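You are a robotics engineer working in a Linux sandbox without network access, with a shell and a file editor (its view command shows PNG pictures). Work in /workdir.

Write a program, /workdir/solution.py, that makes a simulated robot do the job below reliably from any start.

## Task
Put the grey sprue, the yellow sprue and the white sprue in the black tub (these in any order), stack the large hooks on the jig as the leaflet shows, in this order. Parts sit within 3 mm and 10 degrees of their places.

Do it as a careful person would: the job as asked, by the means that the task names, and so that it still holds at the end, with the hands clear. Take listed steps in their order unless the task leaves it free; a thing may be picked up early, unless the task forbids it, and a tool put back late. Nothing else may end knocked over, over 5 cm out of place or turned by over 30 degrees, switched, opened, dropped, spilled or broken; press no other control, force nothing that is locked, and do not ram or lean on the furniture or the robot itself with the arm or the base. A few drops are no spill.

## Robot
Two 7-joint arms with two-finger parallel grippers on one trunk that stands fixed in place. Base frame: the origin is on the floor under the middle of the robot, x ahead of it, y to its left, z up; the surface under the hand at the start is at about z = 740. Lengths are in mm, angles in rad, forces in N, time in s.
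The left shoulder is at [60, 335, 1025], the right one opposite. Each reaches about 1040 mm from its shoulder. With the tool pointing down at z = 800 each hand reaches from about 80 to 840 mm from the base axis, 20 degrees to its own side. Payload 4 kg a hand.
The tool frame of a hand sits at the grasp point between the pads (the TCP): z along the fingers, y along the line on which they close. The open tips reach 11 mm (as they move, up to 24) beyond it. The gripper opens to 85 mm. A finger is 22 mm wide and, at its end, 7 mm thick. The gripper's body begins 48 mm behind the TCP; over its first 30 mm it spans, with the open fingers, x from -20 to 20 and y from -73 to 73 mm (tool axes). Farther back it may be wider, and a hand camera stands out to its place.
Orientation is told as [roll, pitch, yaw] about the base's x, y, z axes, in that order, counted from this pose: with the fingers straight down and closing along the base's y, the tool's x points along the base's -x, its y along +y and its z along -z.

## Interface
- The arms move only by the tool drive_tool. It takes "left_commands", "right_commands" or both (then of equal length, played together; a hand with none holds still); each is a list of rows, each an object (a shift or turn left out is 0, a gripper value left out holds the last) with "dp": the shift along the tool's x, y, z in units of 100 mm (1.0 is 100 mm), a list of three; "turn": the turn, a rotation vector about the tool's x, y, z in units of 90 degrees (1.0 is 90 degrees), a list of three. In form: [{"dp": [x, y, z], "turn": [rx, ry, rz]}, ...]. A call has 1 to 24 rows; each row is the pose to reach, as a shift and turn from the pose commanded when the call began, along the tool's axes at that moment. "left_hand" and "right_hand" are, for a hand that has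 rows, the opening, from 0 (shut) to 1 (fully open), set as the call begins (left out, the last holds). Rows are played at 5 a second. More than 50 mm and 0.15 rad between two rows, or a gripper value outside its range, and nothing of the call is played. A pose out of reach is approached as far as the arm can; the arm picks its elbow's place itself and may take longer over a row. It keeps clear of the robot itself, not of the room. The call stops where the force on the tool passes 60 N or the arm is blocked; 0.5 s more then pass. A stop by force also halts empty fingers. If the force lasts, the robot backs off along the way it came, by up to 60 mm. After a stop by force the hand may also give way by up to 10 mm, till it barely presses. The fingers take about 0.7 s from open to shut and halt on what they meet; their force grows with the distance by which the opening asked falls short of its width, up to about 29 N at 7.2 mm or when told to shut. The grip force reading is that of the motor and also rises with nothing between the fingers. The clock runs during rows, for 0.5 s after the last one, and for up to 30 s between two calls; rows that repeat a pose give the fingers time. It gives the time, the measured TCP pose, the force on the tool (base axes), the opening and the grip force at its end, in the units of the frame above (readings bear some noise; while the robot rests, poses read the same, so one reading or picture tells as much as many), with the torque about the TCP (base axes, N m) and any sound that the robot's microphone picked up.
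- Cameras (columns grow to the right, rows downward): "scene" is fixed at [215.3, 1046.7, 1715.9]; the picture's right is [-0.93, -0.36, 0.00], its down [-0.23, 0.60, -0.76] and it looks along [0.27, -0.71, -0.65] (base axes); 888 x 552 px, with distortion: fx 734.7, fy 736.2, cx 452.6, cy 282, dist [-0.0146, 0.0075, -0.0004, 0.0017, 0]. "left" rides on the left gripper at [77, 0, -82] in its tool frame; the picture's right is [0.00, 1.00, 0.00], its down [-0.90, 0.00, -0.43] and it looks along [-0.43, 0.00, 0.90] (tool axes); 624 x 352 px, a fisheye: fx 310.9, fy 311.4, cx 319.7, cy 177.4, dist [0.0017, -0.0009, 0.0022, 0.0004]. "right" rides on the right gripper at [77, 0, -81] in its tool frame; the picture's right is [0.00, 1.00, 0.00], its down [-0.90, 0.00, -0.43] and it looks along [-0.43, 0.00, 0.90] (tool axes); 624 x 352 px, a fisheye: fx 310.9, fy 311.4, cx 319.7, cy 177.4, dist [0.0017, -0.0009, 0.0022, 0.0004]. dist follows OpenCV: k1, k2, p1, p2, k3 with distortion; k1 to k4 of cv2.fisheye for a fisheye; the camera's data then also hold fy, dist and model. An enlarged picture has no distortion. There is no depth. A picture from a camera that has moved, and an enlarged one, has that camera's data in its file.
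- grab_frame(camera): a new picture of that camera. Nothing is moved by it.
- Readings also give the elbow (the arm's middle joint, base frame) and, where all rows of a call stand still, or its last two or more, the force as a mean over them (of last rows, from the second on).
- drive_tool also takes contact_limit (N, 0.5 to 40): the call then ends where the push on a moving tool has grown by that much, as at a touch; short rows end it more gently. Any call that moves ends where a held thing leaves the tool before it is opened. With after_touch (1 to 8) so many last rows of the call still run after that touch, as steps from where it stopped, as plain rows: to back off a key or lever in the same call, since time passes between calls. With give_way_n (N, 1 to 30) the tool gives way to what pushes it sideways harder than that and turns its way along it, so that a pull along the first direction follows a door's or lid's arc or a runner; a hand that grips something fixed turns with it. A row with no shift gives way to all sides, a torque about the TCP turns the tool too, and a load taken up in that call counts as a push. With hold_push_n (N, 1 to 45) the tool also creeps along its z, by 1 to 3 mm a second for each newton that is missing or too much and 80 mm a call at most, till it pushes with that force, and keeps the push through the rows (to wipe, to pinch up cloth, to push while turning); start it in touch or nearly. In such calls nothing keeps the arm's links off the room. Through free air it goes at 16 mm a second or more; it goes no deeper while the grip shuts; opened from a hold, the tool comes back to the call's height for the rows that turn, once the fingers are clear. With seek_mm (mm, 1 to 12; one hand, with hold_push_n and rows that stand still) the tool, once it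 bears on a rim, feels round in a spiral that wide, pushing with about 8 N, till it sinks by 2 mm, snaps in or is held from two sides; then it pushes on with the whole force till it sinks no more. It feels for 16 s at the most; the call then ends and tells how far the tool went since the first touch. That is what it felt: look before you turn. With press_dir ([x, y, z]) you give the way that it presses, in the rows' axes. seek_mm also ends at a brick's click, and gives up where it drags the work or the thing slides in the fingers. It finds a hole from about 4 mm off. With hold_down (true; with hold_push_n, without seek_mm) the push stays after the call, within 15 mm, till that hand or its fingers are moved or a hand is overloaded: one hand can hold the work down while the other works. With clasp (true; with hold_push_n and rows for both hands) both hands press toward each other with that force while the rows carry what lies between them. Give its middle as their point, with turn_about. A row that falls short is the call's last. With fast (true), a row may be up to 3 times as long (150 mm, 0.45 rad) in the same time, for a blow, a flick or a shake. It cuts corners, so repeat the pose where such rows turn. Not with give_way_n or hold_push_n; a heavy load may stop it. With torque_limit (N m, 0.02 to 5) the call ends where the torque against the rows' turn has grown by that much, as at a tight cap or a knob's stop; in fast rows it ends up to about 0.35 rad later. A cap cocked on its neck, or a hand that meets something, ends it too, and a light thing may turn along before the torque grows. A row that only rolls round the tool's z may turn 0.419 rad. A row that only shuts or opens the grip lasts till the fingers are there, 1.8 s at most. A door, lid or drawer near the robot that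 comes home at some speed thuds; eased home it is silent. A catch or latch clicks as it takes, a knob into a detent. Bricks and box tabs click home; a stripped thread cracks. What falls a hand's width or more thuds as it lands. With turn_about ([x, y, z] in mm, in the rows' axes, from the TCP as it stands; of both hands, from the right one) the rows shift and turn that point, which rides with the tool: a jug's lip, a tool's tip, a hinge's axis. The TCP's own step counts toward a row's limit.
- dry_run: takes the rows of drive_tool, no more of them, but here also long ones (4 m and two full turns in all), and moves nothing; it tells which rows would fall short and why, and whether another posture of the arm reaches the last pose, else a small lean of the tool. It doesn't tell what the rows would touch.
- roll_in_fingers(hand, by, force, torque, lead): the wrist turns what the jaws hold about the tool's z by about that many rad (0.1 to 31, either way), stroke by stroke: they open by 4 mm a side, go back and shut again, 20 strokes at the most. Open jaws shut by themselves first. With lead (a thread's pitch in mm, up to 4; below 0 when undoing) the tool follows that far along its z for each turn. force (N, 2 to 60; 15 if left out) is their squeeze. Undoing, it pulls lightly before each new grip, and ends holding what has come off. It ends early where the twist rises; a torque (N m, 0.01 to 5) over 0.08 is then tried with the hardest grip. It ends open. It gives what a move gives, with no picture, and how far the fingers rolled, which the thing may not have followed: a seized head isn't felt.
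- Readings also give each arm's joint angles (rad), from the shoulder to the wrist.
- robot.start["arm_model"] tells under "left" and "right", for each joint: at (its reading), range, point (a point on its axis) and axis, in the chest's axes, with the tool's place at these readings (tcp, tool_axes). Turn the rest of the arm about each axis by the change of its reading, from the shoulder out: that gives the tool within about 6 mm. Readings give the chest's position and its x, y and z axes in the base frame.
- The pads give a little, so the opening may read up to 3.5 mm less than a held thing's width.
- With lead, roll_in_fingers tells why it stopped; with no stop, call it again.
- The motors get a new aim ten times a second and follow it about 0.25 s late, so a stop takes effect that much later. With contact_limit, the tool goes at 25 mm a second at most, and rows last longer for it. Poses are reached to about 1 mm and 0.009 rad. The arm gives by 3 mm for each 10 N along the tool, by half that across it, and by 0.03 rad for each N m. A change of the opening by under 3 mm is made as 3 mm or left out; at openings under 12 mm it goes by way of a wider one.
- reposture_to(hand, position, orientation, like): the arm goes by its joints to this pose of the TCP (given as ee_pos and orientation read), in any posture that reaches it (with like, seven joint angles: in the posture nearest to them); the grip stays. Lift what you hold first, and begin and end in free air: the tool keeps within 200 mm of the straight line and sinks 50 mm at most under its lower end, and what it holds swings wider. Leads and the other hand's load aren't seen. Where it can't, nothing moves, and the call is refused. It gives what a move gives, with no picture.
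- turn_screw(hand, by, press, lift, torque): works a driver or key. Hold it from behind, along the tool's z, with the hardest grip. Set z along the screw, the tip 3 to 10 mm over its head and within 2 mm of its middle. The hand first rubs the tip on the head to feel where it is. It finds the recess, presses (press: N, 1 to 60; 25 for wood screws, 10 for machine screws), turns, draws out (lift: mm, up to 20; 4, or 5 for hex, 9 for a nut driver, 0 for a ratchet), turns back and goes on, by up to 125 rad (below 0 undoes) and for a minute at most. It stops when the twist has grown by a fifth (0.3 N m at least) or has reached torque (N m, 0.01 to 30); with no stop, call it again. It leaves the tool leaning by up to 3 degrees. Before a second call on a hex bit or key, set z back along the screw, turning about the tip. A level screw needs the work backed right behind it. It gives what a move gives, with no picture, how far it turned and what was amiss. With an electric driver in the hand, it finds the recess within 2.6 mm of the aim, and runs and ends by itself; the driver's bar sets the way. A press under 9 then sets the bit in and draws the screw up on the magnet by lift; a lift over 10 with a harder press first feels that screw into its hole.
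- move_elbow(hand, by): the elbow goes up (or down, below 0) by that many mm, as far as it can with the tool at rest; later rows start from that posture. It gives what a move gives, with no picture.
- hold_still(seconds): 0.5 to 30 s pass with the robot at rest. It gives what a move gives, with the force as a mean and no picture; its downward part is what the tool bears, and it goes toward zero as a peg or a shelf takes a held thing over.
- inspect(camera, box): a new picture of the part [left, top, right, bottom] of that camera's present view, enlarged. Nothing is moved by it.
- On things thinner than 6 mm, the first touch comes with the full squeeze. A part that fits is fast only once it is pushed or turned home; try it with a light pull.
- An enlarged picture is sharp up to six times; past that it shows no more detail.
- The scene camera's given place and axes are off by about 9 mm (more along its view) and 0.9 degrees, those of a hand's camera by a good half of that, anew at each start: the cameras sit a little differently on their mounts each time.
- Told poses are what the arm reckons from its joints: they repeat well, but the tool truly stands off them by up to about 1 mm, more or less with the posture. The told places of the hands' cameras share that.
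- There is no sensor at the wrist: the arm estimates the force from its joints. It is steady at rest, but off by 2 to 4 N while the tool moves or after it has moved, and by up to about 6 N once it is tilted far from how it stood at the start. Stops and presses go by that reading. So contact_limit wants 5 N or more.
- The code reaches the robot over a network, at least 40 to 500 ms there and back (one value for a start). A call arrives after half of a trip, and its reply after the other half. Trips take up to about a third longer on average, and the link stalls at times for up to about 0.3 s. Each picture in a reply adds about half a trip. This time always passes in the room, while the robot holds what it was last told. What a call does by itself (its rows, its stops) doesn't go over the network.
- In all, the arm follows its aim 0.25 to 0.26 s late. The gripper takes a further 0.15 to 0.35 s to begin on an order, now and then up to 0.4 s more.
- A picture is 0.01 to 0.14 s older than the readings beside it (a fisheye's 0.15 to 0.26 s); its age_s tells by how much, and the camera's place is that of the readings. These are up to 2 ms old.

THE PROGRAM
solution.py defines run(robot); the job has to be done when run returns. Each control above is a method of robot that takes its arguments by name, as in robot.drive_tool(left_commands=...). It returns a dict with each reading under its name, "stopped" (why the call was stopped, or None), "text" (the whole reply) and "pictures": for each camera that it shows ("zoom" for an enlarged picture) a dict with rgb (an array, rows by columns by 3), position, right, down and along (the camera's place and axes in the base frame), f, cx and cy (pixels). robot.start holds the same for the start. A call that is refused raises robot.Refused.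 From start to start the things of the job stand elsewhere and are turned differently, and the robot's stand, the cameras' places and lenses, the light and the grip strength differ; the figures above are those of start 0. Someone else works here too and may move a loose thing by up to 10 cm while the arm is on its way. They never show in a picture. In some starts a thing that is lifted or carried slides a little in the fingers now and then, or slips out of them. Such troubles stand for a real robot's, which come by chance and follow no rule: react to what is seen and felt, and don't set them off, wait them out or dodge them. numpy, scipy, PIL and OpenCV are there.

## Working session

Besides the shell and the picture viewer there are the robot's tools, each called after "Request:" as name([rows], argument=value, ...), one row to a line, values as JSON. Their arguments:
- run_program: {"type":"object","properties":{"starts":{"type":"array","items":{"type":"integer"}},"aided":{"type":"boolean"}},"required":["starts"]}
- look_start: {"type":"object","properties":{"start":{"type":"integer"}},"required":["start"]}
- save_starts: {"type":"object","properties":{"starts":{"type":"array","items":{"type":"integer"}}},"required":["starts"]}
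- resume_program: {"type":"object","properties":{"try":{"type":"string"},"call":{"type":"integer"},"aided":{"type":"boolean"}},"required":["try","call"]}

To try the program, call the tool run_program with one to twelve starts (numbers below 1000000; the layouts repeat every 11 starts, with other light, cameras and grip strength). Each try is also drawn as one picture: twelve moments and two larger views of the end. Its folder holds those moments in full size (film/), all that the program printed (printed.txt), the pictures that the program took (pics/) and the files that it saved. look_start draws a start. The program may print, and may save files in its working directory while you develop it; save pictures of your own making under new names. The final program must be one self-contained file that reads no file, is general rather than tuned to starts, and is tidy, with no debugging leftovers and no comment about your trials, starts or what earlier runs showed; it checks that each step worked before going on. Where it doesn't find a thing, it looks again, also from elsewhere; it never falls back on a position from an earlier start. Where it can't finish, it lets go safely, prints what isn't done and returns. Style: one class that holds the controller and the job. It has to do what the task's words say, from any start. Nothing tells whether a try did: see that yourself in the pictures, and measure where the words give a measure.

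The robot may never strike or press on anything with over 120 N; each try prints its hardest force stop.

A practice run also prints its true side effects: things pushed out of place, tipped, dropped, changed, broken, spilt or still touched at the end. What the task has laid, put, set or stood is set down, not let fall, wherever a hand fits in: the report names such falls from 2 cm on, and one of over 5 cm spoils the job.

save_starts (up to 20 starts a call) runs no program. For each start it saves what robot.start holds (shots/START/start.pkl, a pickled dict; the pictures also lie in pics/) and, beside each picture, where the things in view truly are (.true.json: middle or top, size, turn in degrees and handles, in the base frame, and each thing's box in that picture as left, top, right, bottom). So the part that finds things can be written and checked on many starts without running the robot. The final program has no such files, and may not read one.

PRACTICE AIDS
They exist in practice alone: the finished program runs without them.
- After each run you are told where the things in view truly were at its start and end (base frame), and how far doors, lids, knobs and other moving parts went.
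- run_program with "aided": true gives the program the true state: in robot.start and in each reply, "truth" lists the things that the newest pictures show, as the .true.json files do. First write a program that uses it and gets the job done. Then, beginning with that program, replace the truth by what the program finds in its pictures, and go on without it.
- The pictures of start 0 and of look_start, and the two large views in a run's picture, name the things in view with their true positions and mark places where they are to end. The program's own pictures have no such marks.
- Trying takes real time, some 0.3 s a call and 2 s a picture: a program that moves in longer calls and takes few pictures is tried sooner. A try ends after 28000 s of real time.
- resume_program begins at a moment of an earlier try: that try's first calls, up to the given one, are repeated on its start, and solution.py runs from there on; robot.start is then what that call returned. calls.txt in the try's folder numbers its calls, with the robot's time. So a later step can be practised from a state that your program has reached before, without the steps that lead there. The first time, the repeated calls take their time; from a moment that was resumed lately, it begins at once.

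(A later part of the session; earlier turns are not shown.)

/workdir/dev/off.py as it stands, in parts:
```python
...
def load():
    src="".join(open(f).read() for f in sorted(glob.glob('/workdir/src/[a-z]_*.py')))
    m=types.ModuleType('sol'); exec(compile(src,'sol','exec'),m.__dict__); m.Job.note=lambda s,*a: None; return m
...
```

Request:
run_program(starts=[45,50,51,41,43], aided=true)

```text
start 45: the program ran to its end; ended at 715 s after 292 calls; force stops 0; side effects: none; picture: runs/023_start45/film.png
truly, at the start (base frame, mm): grey sprue middle [415.0, 98.0, 751.0], turned 39.0 degrees; black tub top [774.0, -239.0, 744.0], turned -92.0 degrees; yellow sprue middle [537.0, -7.0, 751.0], turned -112.0 degrees; white sprue middle [713.0, 354.0, 751.0], turned 3.0 degrees; counting jig middle [673.0, 6.0, 762.0], turned 124.0 degrees; large hook middle [509.0, 342.0, 753.0], turned -103.0 degrees; large hook middle [503.0, 256.0, 753.0], turned -165.0 degrees; large hook middle [498.0, 184.0, 753.0], turned 104.0 degrees; large hook middle [600.0, 180.0, 753.0], turned -89.0 degrees; large hook middle [583.0, 270.0, 753.0], turned 91.0 degrees; large hook middle [444.0, -120.0, 753.0], turned -43.0 degrees; large hook middle [403.0, -191.0, 753.0], turned -35.0 degrees; large hook middle [362.0, -265.0, 753.0], turned -52.0 degrees; large hook middle [502.0, -168.0, 753.0], turned 129.0 degrees; large hook middle [476.0, -232.0, 753.0], turned -22.0 degrees; cooling board middle [432.0, -216.0, 746.0], turned -120.0 degrees
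truly, at the end (base frame, mm): grey sprue middle [777.0, -198.0, 755.0], turned 70.0 degrees; black tub top [774.0, -239.0, 744.0], turned -92.0 degrees; yellow sprue middle [770.0, -279.0, 755.0], turned -113.0 degrees; white sprue middle [752.0, -241.0, 755.0], turned 3.0 degrees; counting jig middle [673.0, 6.0, 762.0], turned 124.0 degrees; large hook middle [646.0, 44.0, 758.0], turned 124.0 degrees; large hook middle [646.0, 45.0, 767.0], turned 124.0 degrees; large hook middle [647.0, 45.0, 755.0], turned 123.0 degrees; large hook middle [697.0, -29.0, 755.0], turned 124.0 degrees; large hook middle [697.0, -29.0, 758.0], turned 123.0 degrees; large hook middle [646.0, 47.0, 764.0], turned 122.0 degrees; large hook middle [645.0, 46.0, 761.0], turned 124.0 degrees; large hook middle [696.0, -29.0, 767.0], turned 123.0 degrees; large hook middle [697.0, -29.0, 761.0], turned 125.0 degrees; large hook middle [697.0, -29.0, 764.0], turned 124.0 degrees; cooling board middle [432.0, -216.0, 746.0], turned -120.0 degrees
cpu 61 calls 292 time 714.9
292 END 3 5, 5

start 50: the program ran to its end; ended at 742 s after 334 calls; force stops 0; side effects: none; picture: runs/023_start50/film.png
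truly, at the start (base frame, mm): grey sprue middle [596.0, 79.0, 751.0], turned -148.0 degrees; black tub top [747.0, -209.0, 744.0], turned -91.0 degrees; yellow sprue middle [583.0, 142.0, 751.0], turned -126.0 degrees; white sprue middle [694.0, 90.0, 751.0], turned -4.0 degrees; counting jig middle [401.0, 188.0, 762.0], turned -92.0 degrees; large hook middle [581.0, 443.0, 753.0], turned -119.0 degrees; large hook middle [551.0, 363.0, 753.0], turned 179.0 degrees; large hook middle [526.0, 294.0, 753.0], turned 88.0 degrees; large hook middle [623.0, 262.0, 753.0], turned -105.0 degrees; large hook middle [631.0, 354.0, 753.0], turned 75.0 degrees; large hook middle [535.0, -9.0, 753.0], turned -20.0 degrees; large hook middle [524.0, -91.0, 753.0], turned -12.0 degrees; large hook middle [516.0, -175.0, 753.0], turned -29.0 degrees; large hook middle [607.0, -31.0, 753.0], turned 152.0 degrees; large hook middle [608.0, -100.0, 753.0], turned 1.0 degrees; cooling board middle [562.0, -103.0, 746.0], turned -97.0 degrees
truly, at the end (base frame, mm): grey sprue middle [750.0, -166.0, 755.0], turned 122.0 degrees; black tub top [747.0, -209.0, 744.0], turned -91.0 degrees; yellow sprue middle [771.0, -210.0, 755.0], turned 131.0 degrees; white sprue middle [745.0, -253.0, 755.0], turned -4.0 degrees; counting jig middle [401.0, 188.0, 762.0], turned -92.0 degrees; large hook middle [399.0, 140.0, 758.0], turned -93.0 degrees; large hook middle [398.0, 139.0, 767.0], turned -93.0 degrees; large hook middle [399.0, 140.0, 755.0], turned -93.0 degrees; large hook middle [403.0, 230.0, 755.0], turned -93.0 degrees; large hook middle [403.0, 231.0, 758.0], turned -92.0 degrees; large hook middle [402.0, 230.0, 764.0], turned -92.0 degrees; large hook middle [402.0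, 231.0, 761.0], turned -93.0 degrees; large hook middle [398.0, 140.0, 764.0], turned -92.0 degrees; large hook middle [399.0, 140.0, 761.0], turned -93.0 degrees; large hook middle [402.0, 230.0, 767.0], turned -93.0 degrees; cooling board middle [596.0, 359.0, 746.0], turned -105.0 degrees
cpu 61 calls 334 time 742.2
174 SLID 0.72 0.91 -0.1 -0.3 -2.8 -0.7 -4.3 -0.2 53.1; 234 NOT THREADED True; 294 LEAVE hook 535.  -7. 754. 0.0; 312 NOT THREADED True; 317 NOT THREADED True; 334 END 3 5, 5

start 51: the program ran to its end; ended at 710 s after 313 calls; force stops 0; side effects: none; picture: runs/023_start51/film.png
truly, at the start (base frame, mm): grey sprue middle [671.0, 362.0, 751.0], turned -69.0 degrees; black tub top [697.0, -136.0, 744.0], turned 117.0 degrees; yellow sprue middle [520.0, -62.0, 751.0], turned 41.0 degrees; white sprue middle [722.0, 31.0, 751.0], turned 20.0 degrees; counting jig middle [449.0, 66.0, 762.0], turned -173.0 degrees; large hook middle [463.0, 358.0, 753.0], turned -113.0 degrees; large hook middle [441.0, 275.0, 753.0], turned -175.0 degrees; large hook middle [424.0, 204.0, 753.0], turned 95.0 degrees; large hook middle [524.0, 183.0, 753.0], turned -99.0 degrees; large hook middle [522.0, 275.0, 753.0], turned 82.0 degrees; large hook middle [414.0, -187.0, 753.0], turned 2.0 degrees; large hook middle [434.0, -267.0, 753.0], turned 10.0 degrees; large hook middle [458.0, -348.0, 753.0], turned -7.0 degrees; large hook middle [488.0, -180.0, 753.0], turned 173.0 degrees; large hook middle [515.0, -245.0, 753.0], turned 23.0 degrees; cooling board middle [487.0, 276.0, 746.0], turned -99.0 degrees
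truly, at the end (base frame, mm): grey sprue middle [678.0, -147.0, 755.0], turned -38.0 degrees; black tub top [697.0, -136.0, 744.0], turned 117.0 degrees; yellow sprue middle [718.0, -175.0, 755.0], turned 39.0 degrees; white sprue middle [676.0, -93.0, 754.0], turned 29.0 degrees; counting jig middle [449.0, 66.0, 762.0], turned -173.0 degrees; large hook middle [492.0, 72.0, 758.0], turned -173.0 degrees; large hook middle [490.0, 72.0, 767.0], turned -174.0 degrees; large hook middle [403.0, 61.0, 755.0], turned -174.0 degrees; large hook middle [491.0, 71.0, 755.0], turned -174.0 degrees; large hook middle [403.0, 60.0, 758.0], turned -174.0 degrees; large hook middle [491.0, 71.0, 761.0], turned -173.0 degrees; large hook middle [401.0, 61.0, 761.0], turned -173.0 degrees; large hook middle [401.0, 60.0, 764.0], turned -173.0 degrees; large hook middle [401.0, 60.0, 767.0], turned -174.0 degrees; large hook middle [492.0, 71.0, 764.0], turned -172.0 degrees; cooling board middle [487.0, 276.0, 746.0], turned -99.0 degrees
cpu 75 calls 313 time 709.6
55 slip; 73 TUB LOST; 153 SLID 0.72 0.91 -1.2  0.6 -2.2 -0.9 -2.6 -0.2 53.2; 247 SLID 0.72 0.88  2.1 -1.1 -1.2  0.7 -4.6  0.2 27.7; 313 END 3 5, 5

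start 41: the program ran to its end; ended at 5217 s after 1399 calls; force stops 0; side effects: stalk sprue grey on the floor; picture: runs/023_start41/film.png
truly, at the start (base frame, mm): grey sprue middle [769.0, 384.0, 751.0], turned -125.0 degrees; black tub top [781.0, -158.0, 744.0], turned -102.0 degrees; yellow sprue middle [789.0, 288.0, 751.0], turned 101.0 degrees; white sprue middle [464.0, 439.0, 751.0], turned 119.0 degrees; counting jig middle [759.0, 113.0, 762.0], turned 94.0 degrees; large hook middle [588.0, 467.0, 753.0], turned -104.0 degrees; large hook middle [580.0, 381.0, 753.0], turned -166.0 degrees; large hook middle [574.0, 308.0, 753.0], turned 103.0 degrees; large hook middle [676.0, 303.0, 753.0], turned -90.0 degrees; large hook middle [660.0, 394.0, 753.0], turned 91.0 degrees; large hook middle [571.0, -25.0, 753.0], turned -13.0 degrees; large hook middle [569.0, -108.0, 753.0], turned -6.0 degrees; large hook middle [571.0, -192.0, 753.0], turned -22.0 degrees; large hook middle [644.0, -38.0, 753.0], turned 158.0 degrees; large hook middle [654.0, -107.0, 753.0], turned 8.0 degrees; cooling board middle [608.0, -115.0, 746.0], turned -90.0 degrees
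truly, at the end (base frame, mm): grey sprue middle [-84.0, 239.0, 11.0], turned -88.0 degrees; black tub top [781.0, -158.0, 744.0], turned -102.0 degrees; yellow sprue middle [775.0, -194.0, 755.0], turned 111.0 degrees; white sprue middle [791.0, -114.0, 755.0], turned 156.0 degrees; counting jig middle [759.0, 113.0, 762.0], turned 94.0 degrees; large hook middle [297.0, 476.0, 758.0], turned -175.0 degrees; large hook middle [580.0, 381.0, 753.0], turned -166.0 degrees; large hook middle [756.0, 160.0, 755.0], turned 96.0 degrees; large hook middle [756.0, 159.0, 758.0], turned 99.0 degrees; large hook middle [660.0, 394.0, 753.0], turned 91.0 degrees; large hook middle [762.0, 71.0, 758.0], turned 95.0 degrees; large hook middle [569.0, -108.0, 753.0], turned -6.0 degrees; large hook middle [571.0, -192.0, 753.0], turned -22.0 degrees; large hook middle [761.0, 71.0, 755.0], turned 93.0 degrees; large hook middle [762.0, 71.0, 761.0], turned 93.0 degrees; cooling board middle [625.0, 390.0, 746.0], turned -90.0 degrees
Broke off: a hook cannot be gripped where it lies
Not done: 1 sprue(s) not seen in the tub.
Not done: 5 hook(s) not seen on the jig.
cpu 604 calls 1399 time 5217.2
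6 left hand out of reach, approached as far as the arm can: ro; 7 REPOSTURE left 1.635, -0.983, 1.044, 1.932, 0.822, 1.761, 0.908; 36 REPOSTURE left 1.597, -0.92, 1.087, 1.934, 0.792, 1.703, 0.958; 40 REPOSTURE left 1.658, -0.993, 1.023, 1.934, 0.826, 1.791, 0.862; 46 REPOSTURE left 1.56, -0.859, 1.134, 1.936, 0.763, 1.641, 1.028; 50 REPOSTURE left 1.599, -0.93, 1.086, 1.936, 0.794, 1.703, 0.955; 60 left hand out of reach, approached as far as the arm can: ro; 61 REPOSTURE left 1.63, -0.967, 1.052, 1.927, 0.815, 1.756, 0.92; 63 left hand out of reach, approached as far as the arm can: ro; 64 REPOSTURE left 1.646, -0.995, 1.028, 1.939, 0.824, 1.778, 0.878; 68 NOT SEEN jig 1 0; 70 REPOSTURE left 1.609, -0.939, 1.077, 1.932, 0.799, 1.721, 0.944; 72 left hand out of reach, approached as far as the arm can: ro; 73 REPOSTURE left 1.766, -1.131, 0.906, 1.932, 0.876, 1.951, 0.717; 75 left hand o

start 43: the program ran to its end; ended at 622 s after 288 calls; force stops 0; side effects: none; picture: runs/023_start43/film.png
truly, at the start (base frame, mm): grey sprue middle [428.0, -188.0, 751.0], turned 92.0 degrees; black tub top [885.0, -263.0, 744.0], turned -62.0 degrees; yellow sprue middle [419.0, -92.0, 751.0], turned -39.0 degrees; white sprue middle [544.0, 62.0, 751.0], turned 61.0 degrees; counting jig middle [691.0, -21.0, 762.0], turned -121.0 degrees; large hook middle [485.0, 310.0, 753.0], turned -95.0 degrees; large hook middle [491.0, 224.0, 753.0], turned -157.0 degrees; large hook middle [496.0, 152.0, 753.0], turned 113.0 degrees; large hook middle [598.0, 163.0, 753.0], turned -81.0 degrees; large hook middle [568.0, 250.0, 753.0], turned 100.0 degrees; large hook middle [583.0, -205.0, 753.0], turned -13.0 degrees; large hook middle [582.0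, -288.0, 753.0], turned -5.0 degrees; large hook middle [584.0, -372.0, 753.0], turned -22.0 degrees; large hook middle [656.0, -218.0, 753.0], turned 159.0 degrees; large hook middle [666.0, -287.0, 753.0], turned 8.0 degrees; cooling board middle [534.0, 240.0, 746.0], turned -81.0 degrees
truly, at the end (base frame, mm): grey sprue middle [863.0, -222.0, 755.0], turned -180.0 degrees; black tub top [885.0, -263.0, 744.0], turned -62.0 degrees; yellow sprue middle [869.0, -275.0, 755.0], turned 22.0 degrees; white sprue middle [905.0, -253.0, 755.0], turned 117.0 degrees; counting jig middle [691.0, -21.0, 762.0], turned -121.0 degrees; large hook middle [714.0, 15.0, 761.0], turned -123.0 degrees; large hook middle [713.0, 16.0, 764.0], turned -121.0 degrees; large hook middle [713.0, 15.0, 755.0], turned -121.0 degrees; large hook middle [713.0, 16.0, 758.0], turned -122.0 degrees; large hook middle [668.0, -61.0, 767.0], turned -121.0 degrees; large hook middle [666.0, -62.0, 755.0], turned -122.0 degrees; large hook middle [666.0, -62.0, 764.0], turned -121.0 degrees; large hook middle [713.0, 15.0, 767.0], turned -121.0 degrees; large hook middle [666.0, -63.0, 758.0], turned -123.0 degrees; large hook middle [665.0, -62.0, 761.0], turned -122.0 degrees; cooling board middle [534.0, 240.0, 746.0], turned -81.0 degrees
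cpu 64 calls 288 time 622.2
256 SLID 0.66 0.78 -4.8 -0.2 -1.3 -0.1 -1.3  1.2 38.3; 288 END 3 5, 5
```

```bash
cd /workdir; head -120 runs/023_start41/notes.txt | cut -c1-260
```

```text
[6] text: left hand out of reach, approached as far as the arm can: row 12 (row 12: joint 1 at its end (1 is at the shoulder); short by 21.0 mm and 0.017 rad)
[7 t22] REPOSTURE left [1.635, -0.983, 1.044, 1.932, 0.822, 1.761, 0.908]
[15 t39] stock {'jig': 1, 'tub': 0, 'board': 2, 'hook': 10, 'sprue': 0}
[25 t60] calibrated right [  2.56  -1.02 -14.43  -0.14   0.44  -0.5 ] 5 8 0.43 [753. 753.] 0.15
[36 t94] REPOSTURE left [1.597, -0.92, 1.087, 1.934, 0.792, 1.703, 0.958]
[40 t110] REPOSTURE left [1.658, -0.993, 1.023, 1.934, 0.826, 1.791, 0.862]
[44 t121] calibrated left [ 0.47  0.96  4.52 -1.02 -0.85 -0.28] 5 11 0.71 [752.9 753.1 753.3 752.6] 1.28
[46 t130] REPOSTURE left [1.56, -0.859, 1.134, 1.936, 0.763, 1.641, 1.028]
[50 t142] REPOSTURE left [1.599, -0.93, 1.086, 1.936, 0.794, 1.703, 0.955]
[58 t162] stock {'jig': 1, 'tub': 1, 'board': 2, 'hook': 10, 'sprue': 3}
[60] text: left hand out of reach, approached as far as the arm can: row 13 (row 13: joint 1 at its end (1 is at the shoulder); short by 22.0 mm and 0.035 rad)
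[61 t186] REPOSTURE left [1.63, -0.967, 1.052, 1.927, 0.815, 1.756, 0.92]
[63] text: left hand out of reach, approached as far as the arm can: row 13 (row 13: joint 1 at its end (1 is at the shoulder); short by 12.0 mm and 0.017 rad)
[64 t198] REPOSTURE left [1.646, -0.995, 1.028, 1.939, 0.824, 1.778, 0.878]
[68 t209] NOT SEEN jig 1 0
[70 t217] REPOSTURE left [1.609, -0.939, 1.077, 1.932, 0.799, 1.721, 0.944]
[72] text: left hand out of reach, approached as far as the arm can: row 18 (row 18: joint 1 at its end (1 is at the shoulder); short by 20.0 mm and 0.087 rad)
[73 t231] REPOSTURE left [1.766, -1.131, 0.906, 1.932, 0.876, 1.951, 0.717]
[75] text: left hand out of reach, approached as far as the arm can: row 17 (row 17: joint 1 at its end (1 is at the shoulder); short by 32.0 mm and 0.122 rad)
[76 t244] REPOSTURE left [1.74, -1.105, 0.934, 1.937, 0.867, 1.913, 0.752]
[79 t252] stock {'jig': 1, 'tub': 1, 'board': 2, 'hook': 10, 'sprue': 3}
[81] text: left hand out of reach, approached as far as the arm can: row 12 (row 12: joint 1 at its end (1 is at the shoulder); short by 8.0 mm and 0.017 rad)
[82 t266] REPOSTURE left [1.632, -0.972, 1.047, 1.934, 0.815, 1.756, 0.909]
[84] text: left hand out of reach, approached as far as the arm can: row 13 (row 13: joint 1 at its end (1 is at the shoulder); short by 13.0 mm and 0.017 rad)
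[85 t277] REPOSTURE left [1.637, -0.984, 1.037, 1.937, 0.824, 1.766, 0.899]
[89 t288] NOT SEEN jig 1 0
[91 t296] REPOSTURE left [1.602, -0.935, 1.077, 1.934, 0.799, 1.712, 0.951]
[93] text: left hand out of reach, approached as far as the arm can: row 18 (row 18: joint 1 at its end (1 is at the shoulder); short by 4.0 mm and 0.017 rad)
[94 t310] REPOSTURE left [1.714, -1.077, 0.956, 1.932, 0.86, 1.88, 0.792]
[96] text: left hand out of reach, approached as far as the arm can: row 18 (row 18: joint 1 at its end (1 is at the shoulder); short by 10.0 mm and 0.035 rad)
[97 t324] REPOSTURE left [1.744, -1.1, 0.937, 1.922, 0.867, 1.92, 0.757]
[100 t331] stock {'jig': 1, 'tub': 1, 'board': 2, 'hook': 10, 'sprue': 3}
[102] text: left hand out of reach, approached as far as the arm can: row 12 (row 12: joint 1 at its end (1 is at the shoulder); short by 17.0 mm and 0.017 rad)
[103 t345] REPOSTURE left [1.627, -0.976, 1.044, 1.937, 0.813, 1.758, 0.901]
[105] text: left hand out of reach, approached as far as the arm can: row 13 (row 13: joint 1 at its end (1 is at the shoulder); short by 17.0 mm and 0.017 rad)
[106 t356] REPOSTURE left [1.635, -0.974, 1.045, 1.929, 0.819, 1.765, 0.909]
[110 t367] NOT SEEN jig 1 0
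[112 t376] REPOSTURE left [1.607, -0.932, 1.084, 1.932, 0.796, 1.712, 0.949]
[116 t388] REPOSTURE left [1.693, -1.056, 0.983, 1.932, 0.855, 1.848, 0.82]
[119 t395] stock {'jig': 1, 'tub': 1, 'board': 2, 'hook': 10, 'sprue': 3}
[125 t416] stack 0 0.12 4.4
[125 t416] stack 1 0.04 4.85
[132 t438] sprue seen 2 (1.13, 0.96, array([786., 287., 746.]), 4.0)
[132 t438] sprue plan left True 5.0 -27 2.3
[133 t447] REPOSTURE left [1.508, -0.799, 1.178, 1.936, 0.723, 1.578, 1.108]
[137 t458] short 0.4
[138 t460] picked left short 0.6 width 4.4 of 5.0
[141] text: left hand out of reach, approached as far as the arm can: row 16 (row 16: joint 1 at its end (1 is at the shoulder); short by 22.0 mm and 0.017 rad)
[142 t471] tub 0.54 0.7 [ 2.7 -4.7 -2.9]
[143] text: left hand out of reach, approached as far as the arm can: row 1 (row 1: joint 1 at its end (1 is at the shoulder); short by 46.0 mm and 0.07 rad)
[143 t473] set down short 80.6
[146 t481] REPOSTURE left [1.662, -0.998, 1.028, 1.922, 0.826, 1.801, 0.876]
[148] text: left hand out of reach, approached as far as the arm can: row 16 (row 16: joint 1 at its end (1 is at the shoulder); short by 16.0 mm and 0.017 rad)
[149 t494] REPOSTURE left [1.646, -0.995, 1.035, 1.934, 0.826, 1.778, 0.887]
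[151] text: left hand out of reach, approached as far as the arm can: row 17 (row 17: joint 1 at its end (1 is at the shoulder); short by 24.0 mm and 0.017 rad)
[152 t507] REPOSTURE left [1.641, -0.984, 1.042, 1.932, 0.822, 1.768, 0.899]
[154] text: left hand out of reach, approached as far as the arm can: row 16 (row 16: joint 1 at its end (1 is at the shoulder); short by 26.0 mm and 0.052 rad)
[155 t520] REPOSTURE left [1.766, -1.127, 0.906, 1.934, 0.874, 1.953, 0.717]
[157] text: left hand out of reach, approached as far as the arm can: row 14 (row 14: joint 1 at its end (1 is at the shoulder); short by 8.0 mm and 0.017 rad)
[157 t528] NOT SEEN tub 0 0
[158 t532] REPOSTURE left [1.838, -1.196, 0.838, 1.923, 0.892, 2.051, 0.634]
[160] text: left hand out of reach, approached as far as the arm can: row 14 (row 14: joint 1 at its end (1 is at the shoulder); short by 35.0 mm and 0.087 rad)
[161 t546] REPOSTURE left [1.836, -1.203, 0.836, 1.925, 0.892, 2.053, 0.634]
[163] text: left hand out of reach, approached as far as the arm can: row 13 (row 13: joint 1 at its end (1 is at the shoulder); short by 8.0 mm and 0.017 rad)
[164 t558] REPOSTURE left [1.836, -1.206, 0.827, 1.939, 0.892, 2.051, 0.62]
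[166] text: left hand out of reach, approached as far as the arm can: row 17 (row 17: joint 1 at its end (1 is at the shoulder); short by 39.0 mm and 0.035 rad)
[167 t572] REPOSTURE left [1.63, -0.965, 1.051, 1.934, 0.812, 1.754, 0.908]
[169] text: left hand out of reach, approached as far as the arm can: row 15 (row 15: joint 1 at its end (1 is at the shoulder); short by 43.0 mm and 0.017 rad)
[169 t579] stock {'jig': 1, 'tub': 1, 'board': 2, 'hook': 10, 'sprue': 2}
[170 t584] REPOSTURE left [1.635, -0.977, 1.044, 1.93, 0.813, 1.766, 0.897]
[172] text: left hand out of reach, approached as far as the arm can: row 16 (row 16: joint 1 at its end (1 is at the shoulder); short by 29.0 mm and 0.017 rad)
[173 t597] REPOSTURE left [1.639, -0.986, 1.038, 1.937, 0.817, 1.77, 0.892]
[175] text: left hand out of reach, approached as far as the arm can: row 16 (row 16: joint 1 at its end (1 is at the shoulder); short by 40.0 mm and 0.035 rad)
[176 t609] REPOSTURE left [1.656, -1.0, 1.021, 1.936, 0.831, 1.792, 0.874]
[178] text: left hand out of reach, approached as far as the arm can: row 15 (row 15: joint 1 at its end (1 is at the shoulder); short by 28.0 mm and 0.052 rad)
[179 t622] REPOSTURE left [1.782, -1.148, 0.892, 1.929, 0.883, 1.974, 0.703]
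[181] text: left hand out of reach, approached as far as the arm can: row 16 (row 16: joint 1 at its end (1 is at the shoulder); short by 34.0 mm and 0.07 rad)
[181 t630] NOT SEEN tub 0 0
[182 t635] REPOSTURE left [1.78, -1.145, 0.892, 1.929, 0.881, 1.972, 0.707]
[184] text: left hand out of reach, approached as far as the arm can: row 16 (row 16: joint 1 at its end (1 is at the shoulder); short by 9.0 mm and 0.0 rad)
[185 t648] REPOSTURE left [1.621, -0.965, 1.044, 1.944, 0.808, 1.747, 0.901]
[187] text: left hand out of reach, approached as far as the arm can: row 15 (row 15: joint 1 at its end (1 is at the shoulder); short by 33.0 mm and 0.017 rad)
[187 t656] stock {'jig': 1, 'tub': 1, 'board': 2, 'hook': 10, 'sprue': 2}
[188 t660] REPOSTURE left [1.634, -0.972, 1.051, 1.932, 0.819, 1.756, 0.916]
[190] text: left hand out of reach, approached as far as the arm can: row 17 (row 17: joint 1 at its end (1 is at the shoulder); short by 14.0 mm and 0.017 rad)
[191 t673] REPOSTURE left [1.649, -1.0, 1.028, 1.934, 0.829, 1.784, 0.878]
[193] text: left hand out of reach, approached as far as the arm can: row 16 (row 16: joint 1 at its end (1 is at the shoulder); short by 16.0 mm and 0.017 rad)
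[194 t686] REPOSTURE left [1.644, -0.991, 1.026, 1.936, 0.822, 1.78, 0.876]
[196] text: left hand out of reach, approached as far as the arm can: row 15 (row 15: joint 1 at its end (1 is at the shoulder); short by 37.0 mm and 0.087 rad)
[197 t699] REPOSTURE left [1.836, -1.206, 0.836, 1.927, 0.895, 2.049, 0.634]
[199] text: left hand out of reach, approached as far as the arm can: row 15 (row 15: joint 1 at its end (1 is at the shoulder); short by 35.0 mm and 0.07 rad)
[199 t707] NOT SEEN tub 0 0
[200 t712] REPOSTURE left [1.815, -1.187, 0.853, 1.929, 0.892, 2.025, 0.656]
[202] text: left hand out of reach, approached as far as the arm can: row 14 (row 14: joint 1 at its end (1 is at the shoulder); short by 43.0 mm and 0.122 rad)
[203 t724] REPOSTURE left [1.833, -1.211, 0.826, 1.939, 0.888, 2.049, 0.618]
[205] text: left hand out of reach, approached as far as the arm can: row 15 (row 15: joint 1 at its end (1 is at the shoulder); short by 14.0 mm and 0.017 rad)
[205 t733] stock {'jig': 1, 'tub': 1, 'board': 2, 'hook': 10, 'sprue': 2}
[206 t737] REPOSTURE left [1.829, -1.201, 0.841, 1.929, 0.895, 2.042, 0.642]
[211 t749] sprue seen 2 None
[211 t749] in tub []
[217 t771] sprue seen 2 (1.09, 0.93, array([771., 382., 747.]), 6.0)
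[217 t771] sprue seen 2 None
[217 t771] sprue plan left True 5.0 -36 2.6
[218 t784] REPOSTURE left [1.501, -0.789, 1.18, 1.939, 0.719, 1.566, 1.112]
[222 t798] short 0.05
[223 t800] picked left short 0.35 width 4.4 of 5.0
[225 t807] REPOSTURE left [1.604, -0.929, 1.08, 1.937, 0.801, 1.71, 0.953]
[227] text: left hand out of reach, approached as far as the arm can: row 16 (row 16: joint 1 at its end (1 is at the shoulder); short by 33.0 mm and 0.07 rad)
[228 t815] tub 0.73 0.75 [  1.5 -10.2  -4.1]
[228 t815] TUB LOST
[229 t820] REPOSTURE left [1.789, -1.164, 0.885, 1.929, 0.888, 1.988, 0.695]
[230] STOPPED stopped (left hand): the held thing left the tool; the commanded pose is now the measured one
[230] text: heard: thud
[231] text: left hand out of reach, approached as far as the arm can: row 14 (row 14: joint 1 at its end (1 is at the shoulder); short by 19.0 mm and 0.052 rad)
[231] text: heard: thud
[232 t833] REPOSTURE left [1.834, -1.208, 0.826, 1.937, 0.894, 2.051, 0.623]
[234] text: left hand out of reach, approached as far as the arm can: row 13 (row 13: joint 1 at its end (1 is at the shoulder); short by 5.0 mm and 0.017 rad)
[235 t846] REPOSTURE left [1.836, -1.201, 0.838, 1.927, 0.899, 2.051, 0.641]
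[237] text: left hand out of reach, approached as far as the arm can: row 16 (row 16: joint 1 at its end (1 is at the shoulder); short by 43.0 mm and 0.035 rad)
[238 t859] REPOSTURE left [1.634, -0.976, 1.045, 1.93, 0.819, 1.761, 0.904]
```

```bash
cd /workdir; cat > dev/j1.py <<'E'
import pickle,sys,glob,numpy as np,types
sys.path.insert(0,'/workdir')
np.set_printoptions(suppress=True,linewidth=200,precision=2)
for r in sorted(glob.glob(sys.argv[1])):
    try: d=pickle.load(open(r+'/log.pkl','rb'))
    except Exception as e: print(r,e); continue
    if 'joints' not in d: continue
    J=d['joints']
    for k,h in ((1,'left'),(2,'right')):
        a=np.array([j[k] for j in J]); print(r[5:],h,'start',np.array(d['start'][h+'_joint angles']),'min',a.min(0),'max',a.max(0))
E
python3 dev/j1.py 'runs/023*'; python3 - <<'E'
import pickle
d=pickle.load(open('/workdir/runs/023_start41/log.pkl','rb'))
print(d['start']['arm_model']['left']['range'],d['start']['arm_model']['right']['range'])
for k in ('left_ee_pos','left_orientation','left_elbow','right_ee_pos','right_elbow'): print(k,d['start'][k])
for j in d['joints'][:30]: print(j)
E
```

```text
023_start41 left start [ 2.07 -0.75  1.25  1.66  0.72  1.72  2.34] min [ 1.21 -1.43  0.83  0.59 -0.92  0.61 -2.41] max [3.07 1.01 2.88 2.15 1.79 2.05 2.1 ]
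023_start41 right start [ 0.26  0.46 -0.5   1.43  0.22  1.31  2.38] min [-0.75  0.02 -0.5   0.33 -1.6   0.28 -2.15] max [1.42 1.57 1.79 2.14 0.36 1.94 2.53]
023_start43 left start [-0.16  0.61 -0.86  1.44  0.47  1.31  2.41] min [-1.61  0.04 -1.8   0.22 -0.67  0.19 -2.1 ] max [1.34 1.42 0.98 2.33 1.   1.79 2.41]
023_start43 right start [-0.42  0.59 -0.95  1.49  0.49  1.31  2.57] min [-1.09  0.02 -0.71  0.32 -1.02  0.3  -1.95] max [1.41 1.31 1.06 2.08 0.77 1.73 2.12]
023_start45 left start [-0.07  0.31 -0.69  1.48  0.2   1.43  2.52] min [-1.66  0.03 -2.22  0.36 -0.75  0.22 -2.42] max [1.33 1.43 1.06 2.31 1.56 1.98 2.52]
023_start45 right start [-0.23  0.52 -0.87  1.36  0.39  1.44  2.52] min [-1.69  0.03 -1.65  0.35 -0.54  0.22 -2.15] max [1.36 1.3  0.96 2.36 0.78 1.72 2.09]
023_start50 left start [-0.82  0.64 -1.45  1.41  0.63  1.62  2.58] min [-1.7   0.07 -2.28  0.63 -0.44  0.28 -2.89] max [0.94 1.47 0.66 2.25 1.43 2.06 2.58]
023_start50 right start [ 0.16  0.64 -0.57  1.26  0.34  1.33  2.43] min [-1.4   0.03 -0.96  0.54 -0.71  0.22 -1.87] max [1.33 1.27 0.92 2.22 0.86 1.55 2.1 ]
023_start51 left start [-0.53  0.87 -1.35  1.36  0.84  1.54  2.4 ] min [-1.71  0.03 -1.51  0.48 -1.18  0.33 -1.89] max [1.38 1.27 1.19 2.23 1.04 1.62 2.52]
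023_start51 right start [-0.32  0.55 -0.95  1.47  0.45  1.36  2.48] min [-1.04  0.04 -0.74  0.79 -0.58  0.27 -1.63] max [1.14 1.14 0.8  2.25 0.88 1.55 2.1 ]
[[-3.05433, 3.05433], [-2.19911, 2.19911], [-3.05433, 3.05433], [0.03491, 2.53073], [-3.05433, 3.05433], [-2.04204, 2.04204], [-3.05433, 3.05433]] [[-3.05433, 3.05433], [-2.19911, 2.19911], [-3.05433, 3.05433], [0.03491, 2.53073], [-3.05433, 3.05433], [-2.04204, 2.04204], [-3.05433, 3.05433]]
left_ee_pos [417.6, 347.7, 1077.3]
left_orientation [-0.004, -0.002, 0.002]
left_elbow [204.0, 574.0, 1335.8]
right_ee_pos [453.9, -73.3, 1014.9]
right_elbow [239.0, -289.8, 1404.0]
(1, [1.37, -0.539, 1.351, 1.936, 0.538, 1.37, 1.395], [0.255, 0.457, -0.501, 1.428, 0.222, 1.311, 2.375])
(2, [1.37, -0.539, 1.351, 1.936, 0.538, 1.37, 1.396], [-0.468, 0.035, 0.051, 1.913, -0.007, 1.19, 2.089])
(3, [2.641, -0.817, 2.019, 1.1, 0.716, 1.599, 0.97], [-0.468, 0.035, 0.051, 1.913, -0.005, 1.19, 2.089])
(5, [1.354, -0.518, 1.361, 1.936, 0.518, 1.356, 1.429], [-0.468, 0.035, 0.051, 1.913, -0.005, 1.19, 2.087])
(6, [3.063, -0.972, 1.682, 1.086, 0.988, 1.752, 0.845], [-0.468, 0.035, 0.051, 1.913, -0.005, 1.19, 2.087])
(7, [1.635, -0.983, 1.044, 1.932, 0.822, 1.761, 0.908], [-0.468, 0.035, 0.051, 1.913, -0.005, 1.19, 2.089])
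(8, [1.267, -0.344, 1.47, 1.936, 0.354, 1.262, 1.656], [-0.468, 0.035, 0.051, 1.913, -0.005, 1.19, 2.089])
(9, [2.897, -0.85, 2.04, 1.007, 0.489, 1.564, 1.269], [-0.468, 0.035, 0.051, 1.913, -0.005, 1.19, 2.089])
(11, [1.239, -0.323, 1.457, 1.939, 0.34, 1.251, 1.677], [-0.468, 0.035, 0.051, 1.913, -0.005, 1.19, 2.089])
(12, [1.241, -0.323, 1.459, 1.939, 0.34, 1.251, 1.676], [-0.028, 0.621, -0.072, 1.068, 0.04, 1.457, 1.379])
(14, [1.241, -0.323, 1.459, 1.939, 0.34, 1.251, 1.676], [0.393, 0.688, -0.218, 0.962, 0.14, 1.506, 1.332])
(16, [1.241, -0.323, 1.459, 1.939, 0.34, 1.251, 1.676], [0.162, 0.637, -0.255, 1.485, 0.175, 1.044, 1.724])
(18, [1.241, -0.323, 1.459, 1.939, 0.34, 1.251, 1.676], [0.405, 0.852, 0.093, 1.325, 0.087, 1.11, 0.756])
(20, [1.241, -0.323, 1.459, 1.939, 0.34, 1.251, 1.676], [1.141, 0.517, 0.846, 2.082, -0.168, 0.284, -0.553])
(22, [1.241, -0.323, 1.459, 1.939, 0.34, 1.251, 1.676], [1.216, 0.911, 0.969, 1.833, -0.391, 0.562, -1.007])
(24, [1.241, -0.323, 1.459, 1.939, 0.34, 1.251, 1.676], [0.599, 0.784, 0.852, 1.599, -0.798, 1.119, -1.15])
(26, [1.241, -0.323, 1.459, 1.939, 0.342, 1.251, 1.676], [0.072, 0.059, 0.527, 1.937, -0.028, 1.148, 1.777])
(27, [1.241, -0.323, 1.459, 1.939, 0.342, 1.251, 1.676], [0.017, 0.026, 0.546, 1.925, -0.012, 1.19, 2.103])
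(28, [2.632, -0.827, 2.047, 1.543, 0.763, 1.248, 1.265], [0.017, 0.026, 0.546, 1.925, -0.012, 1.19, 2.103])
(30, [1.295, -0.408, 1.422, 1.936, 0.419, 1.293, 1.567], [0.017, 0.026, 0.546, 1.925, -0.012, 1.19, 2.103])
(31, [2.883, -0.941, 2.407, 1.382, 0.731, 1.274, 0.309], [0.017, 0.026, 0.546, 1.925, -0.012, 1.19, 2.103])
(33, [1.274, -0.363, 1.449, 1.939, 0.38, 1.269, 1.62], [0.017, 0.026, 0.545, 1.925, -0.012, 1.19, 2.103])
(34, [3.06, -0.408, 2.665, 2.091, 1.143, 0.607, -1.742], [0.017, 0.026, 0.546, 1.925, -0.012, 1.19, 2.103])
(36, [1.597, -0.92, 1.087, 1.934, 0.792, 1.703, 0.958], [0.017, 0.026, 0.545, 1.925, -0.012, 1.19, 2.103])
(37, [1.267, -0.337, 1.475, 1.936, 0.349, 1.26, 1.665], [0.017, 0.026, 0.546, 1.925, -0.012, 1.19, 2.103])
(38, [3.058, -0.838, 2.4, 1.861, 1.309, 1.11, -2.407], [0.016, 0.026, 0.546, 1.925, -0.012, 1.19, 2.103])
(40, [1.658, -0.993, 1.023, 1.934, 0.826, 1.791, 0.862], [0.017, 0.026, 0.545, 1.925, -0.012, 1.19, 2.103])
(41, [1.265, -0.339, 1.47, 1.936, 0.353, 1.26, 1.658], [0.017, 0.026, 0.545, 1.925, -0.012, 1.19, 2.103])
(42, [2.602, -0.644, 2.546, 1.641, 0.269, 0.981, -1.6], [0.016, 0.026, 0.545, 1.925, -0.012, 1.19, 2.103])
(43, [2.635, -0.688, 2.539, 1.63, 0.3, 0.901, -2.028], [0.016, 0.026, 0.545, 1.925, -0.012, 1.19, 2.103])
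```

```bash
cd /workdir; python3 - <<'E'
import pickle,glob,numpy as np
np.set_printoptions(suppress=True,linewidth=200,precision=2)
for f in sorted(glob.glob('shots/*/start.pkl'),key=lambda f:int(f.split('/')[1])):
    s=pickle.load(open(f,'rb'))
    print(f.split('/')[1],np.array(s['left_joint angles']),np.array(s['right_joint angles']),np.round(s['left_ee_pos']),np.round(s['right_ee_pos']))
m=s['arm_model']
for h in m:
    for k in m[h]: print(h,k,np.array(m[h][k]).round(2).tolist())
E
ls runs/023_start41 runs/023_start41/film; grep -n "\[2[2-9][0-9]\|\[3[0-3][0-9]" runs/023_start50/notes.txt | grep -v "stack\|plate" | cut -c1-200 | head -70
```

```text
0 [ 0.    0.29 -0.58  1.46  0.16  1.44  2.56] [-0.43  0.54 -1.01  1.57  0.47  1.29  2.5 ] [ 432.  158. 1079.] [ 489. -239.  995.]
1 [-0.11  0.34 -0.39  1.56  0.13  1.27  2.84] [-0.06  0.35 -0.71  1.52  0.23  1.36  2.47] [ 480.  255. 1022.] [ 435. -148. 1048.]
2 [-0.69  0.72 -1.25  1.45  0.68  1.46  2.58] [ 0.08  0.63 -0.63  1.31  0.37  1.32  2.43] [ 526.  340. 1006.] [ 532. -113.  981.]
3 [-0.08  0.29 -0.68  1.5   0.18  1.41  2.54] [-0.46  0.56 -1.19  1.38  0.51  1.54  2.46] [ 429.  165. 1070.] [ 491. -233. 1069.]
4 [-0.71  0.54 -1.26  1.63  0.52  1.36  2.52] [ 0.09  0.37 -0.6   1.44  0.21  1.4   2.44] [ 460.  290. 1019.] [ 444. -119. 1055.]
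5 [-0.68  0.73 -1.19  1.41  0.67  1.44  2.64] [ 0.14  0.39 -0.56  1.42  0.21  1.39  2.43] [541. 355. 997.] [ 447. -107. 1051.]
6 [-0.67  0.51 -1.21  1.59  0.48  1.38  2.55] [-0.02  0.36 -0.71  1.43  0.24  1.44  2.44] [ 463.  284. 1029.] [ 439. -134. 1069.]
7 [ 0.07  0.32 -0.56  1.44  0.17  1.42  2.51] [-0.31  0.54 -0.96  1.42  0.44  1.41  2.49] [ 438.  140. 1070.] [ 501. -210. 1032.]
8 [-0.73  0.46 -1.28  1.46  0.44  1.54  2.61] [ 0.61  0.29 -0.19  1.46  0.06  1.39  2.35] [ 458.  294. 1087.] [ 374.  -40. 1062.]
9 [-0.8   0.82 -1.45  1.51  0.81  1.52  2.5 ] [ 0.41  0.41 -0.27  1.26  0.11  1.49  2.47] [512. 362. 997.] [ 455.  -70. 1079.]
10 [ 0.    0.5  -0.51  1.45  0.25  1.25  2.6 ] [-0.45  0.53 -1.05  1.52  0.47  1.36  2.5 ] [514. 177. 988.] [ 488. -239. 1018.]
left at [0.0, 0.5, -0.51, 1.45, 0.25, 1.25, 2.6]
left range [[-3.05, 3.05], [-2.2, 2.2], [-3.05, 3.05], [0.03, 2.53], [-3.05, 3.05], [-2.04, 2.04], [-3.05, 3.05]]
left point [[60.0, 330.0, -128.4], [60.0, 335.4, 0.0], [161.5, 341.6, 184.3], [260.2, 336.0, 370.1], [427.5, 229.0, 306.5], [513.8, 177.3, 273.4], [513.7, 177.1, 105.9]]
left axis [[0.0, 0.0, -1.0], [0.0, 1.0, 0.0], [0.48, -0.0, 0.88], [0.43, 0.87, -0.24], [0.82, -0.49, -0.31], [0.51, 0.86, -0.0], [-0.0, -0.0, -1.0]]
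runs/023_start41:
calls.txt
film
film.png
log.pkl
notes.txt
pics
printed.txt
solution.py

runs/023_start41/film:
00_0s.png
01_88s.png
02_258s.png
03_497s.png
04_849s.png
05_1306s.png
06_1788s.png
07_2729s.png
08_3192s.png
09_3742s.png
10_4603s.png
11_5217s.png
96:[224 t508] hook [535.2 -10.2 753.2] moved [-1.3  0.4  1. ] tilt 0.7 0.98 0.98
97:[224 t508] plan left True 38.7 0 False 0.8
98:[226 t512] short -0.61
99:[227 t515] picked left short -0.41 width 38.3 of 38.7
100:[230 t520] held 0.7 0.9 [ 1.2 -0.1 -0.6] [0.6 0.5 0.3] 38.3
102:[231 t522] entry off [-0.19 -0.43  0.27]
103:[233] STOPPED stopped in row 2 (left hand): the force on the tool changed by as much as was asked; the commanded pose now lies on the row's line, as far along as th
104:[234 t527] threaded; off [-0.01 -0.45  8.52] [0.1, 0.8, -1.5]
105:[234 t527] NOT THREADED True
106:[236 t528] held 0.7 0.92 [ 0.3  0.1 -0.1] [-0.3  0.4  0. ] 38.3
108:[237 t531] entry off [-0.07  0.17  0.05]
109:[238 t532] threaded; off [-0.08  0.47 -0.26] [0.6, 0.3, -0.2]
112:[248 t554] hook [ 515.8 -176.   753.6] moved [ 1.2 -0.6  0.3] tilt 0.7 0.99 0.99
113:[248 t554] plan left True 38.7 0 False 0.8
114:[250 t558] short 0.05
115:[251 t561] picked left short 0.35 width 38.3 of 38.7
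116:[254 t565] held 0.71 0.9 [ 1.3  0.4 -0.3] [0.2 0.8 0.1] 38.3
118:[255 t568] entry off [-0.17  0.51 -0.69]
119:[257 t571] threaded; off [0.14 0.32 0.11] [2.9, 1.1, 1.5]
122:[267 t594] hook [ 608.1 -101.1  753.4] moved [-1.8  0.2  1.4] tilt 0.3 0.99 1.0
123:[267 t594] plan right True 38.7 0 False 1.1
124:[272 t608] short -0.51
125:[273 t610] picked right short -0.21 width 38.3 of 38.7
126:[276 t616] held 0.68 0.89 [ 0.5 -0.3 -1.4] [0.1 0.9 0.1] 38.3
128:[277 t618] entry off [ 0.02 -0.28  0.28]
129:[278 t620] threaded; off [-0.49 -0.    0.5 ] [0.8, -1.0, -0.9]
132:[288 t642] hook [551.3 361.7 752.6] moved [-0.5  0.1  0.7] tilt 0.4 1.0 1.0
133:[288 t642] plan left False 38.7 36 False 6.6
134:[292 t654] short 0.19
135:[293 t656] picked left short 0.39 width 38.3 of 38.7
136:[294 t658] LEAVE hook [535.  -7. 754.] 0.0
137:[298 t669] set down short 0.6
138:[303 t680] hook [535.9  -7.  753.3] moved [ 0.6 -0.2 -0.2] tilt 0.7 0.98 0.98
139:[303 t680] plan left True 38.7 0 False 0.8
140:[305 t684] short 0.14
141:[306 t687] picked left short 0.44 width 38.3 of 38.7
142:[309 t691] held 0.68 0.9 [ 0.3  0.6 -0.5] [-0.2  0.9 -0.4] 38.3
144:[310 t694] entry off [ 0.13 -0.28 -0.66]
145:[311] STOPPED stopped in row 2 (left hand): the force on the tool changed by as much as was asked; the commanded pose now lies on the row's line, as far along as th
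146:[312 t697] threaded; off [0.01 0.22 5.62] [-0.1, 0.2, 0.6]
147:[312 t697] NOT THREADED True
148:[314 t698] held 0.67 0.9 [-0.1  0.3 -0.3] [-0.4 -0.   0.2] 38.3
150:[315 t700] entry off [-0.07 -0.09  0.02]
151:[316] STOPPED stopped in row 2 (left hand): the force on the tool changed by as much as was asked; the commanded pose now lies on the row's line, as far along as th
152:[317 t704] threaded; off [0.22 0.43 5.44] [0.3, 0.1, -0.9]
153:[317 t704] NOT THREADED True
156:[324 t720] held 0.68 0.91 [ 0.   0.2 -0.3] [-0.1  0.1 -0. ] 38.3
158:[325 t722] entry off [-0.07 -0.15  0.44]
159:[326 t724] threaded; off [0.32 0.26 0.19] [1.0, -0.4, 0.7]
162:[334 t742] END 3 [5, 5]Traceback (most recent call last):
  File "<stdin>", line 8, in <module>
numpy._core._exceptions._UFuncOutputCastingError: Cannot cast ufunc 'multiply' output from dtype('float64') to dtype('bool') with casting rule 'same_kind'
```

View /workdir/start0/pics/000_scene.png

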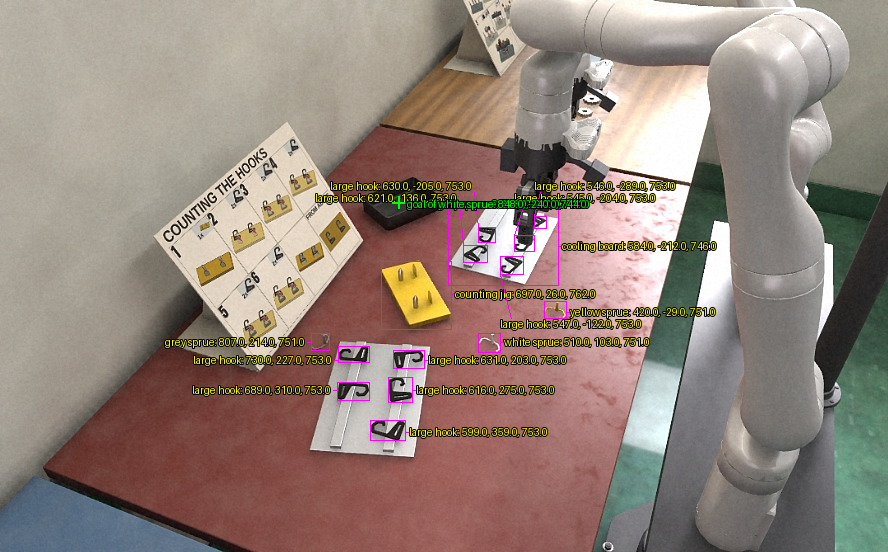

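Request:
save_starts(starts=[100,101,102,103,104,105,106,107,108,109,110,111,112,113,114,115,116,117,118,119])

```text
shots/100: start.pkl, pics/000_scene.true.json, pics/000_right.true.json, pics/000_left.true.json
shots/101: start.pkl, pics/000_scene.true.json, pics/000_right.true.json, pics/000_left.true.json
shots/102: start.pkl, pics/000_scene.true.json, pics/000_right.true.json, pics/000_left.true.json
shots/103: start.pkl, pics/000_scene.true.json, pics/000_right.true.json, pics/000_left.true.json
shots/104: start.pkl, pics/000_scene.true.json, pics/000_right.true.json, pics/000_left.true.json
shots/105: start.pkl, pics/000_scene.true.json, pics/000_right.true.json, pics/000_left.true.json
shots/106: start.pkl, pics/000_scene.true.json, pics/000_right.true.json, pics/000_left.true.json
shots/107: start.pkl, pics/000_scene.true.json, pics/000_right.true.json, pics/000_left.true.json
shots/108: start.pkl, pics/000_scene.true.json, pics/000_right.true.json, pics/000_left.true.json
shots/109: start.pkl, pics/000_scene.true.json, pics/000_right.true.json, pics/000_left.true.json
shots/110: start.pkl, pics/000_scene.true.json, pics/000_right.true.json, pics/000_left.true.json
shots/111: start.pkl, pics/000_scene.true.json, pics/000_right.true.json, pics/000_left.true.json
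shots/112: start.pkl, pics/000_scene.true.json, pics/000_right.true.json, pics/000_left.true.json
shots/113: start.pkl, pics/000_scene.true.json, pics/000_right.true.json, pics/000_left.true.json
shots/114: start.pkl, pics/000_scene.true.json, pics/000_right.true.json, pics/000_left.true.json
shots/115: start.pkl, pics/000_scene.true.json, pics/000_right.true.json, pics/000_left.true.json
shots/116: start.pkl, pics/000_scene.true.json, pics/000_right.true.json, pics/000_left.true.json
shots/117: start.pkl, pics/000_scene.true.json, pics/000_right.true.json, pics/000_left.true.json
shots/118: start.pkl, pics/000_scene.true.json, pics/000_right.true.json, pics/000_left.true.json
shots/119: start.pkl, pics/000_scene.true.json, pics/000_right.true.json, pics/000_left.true.json
```

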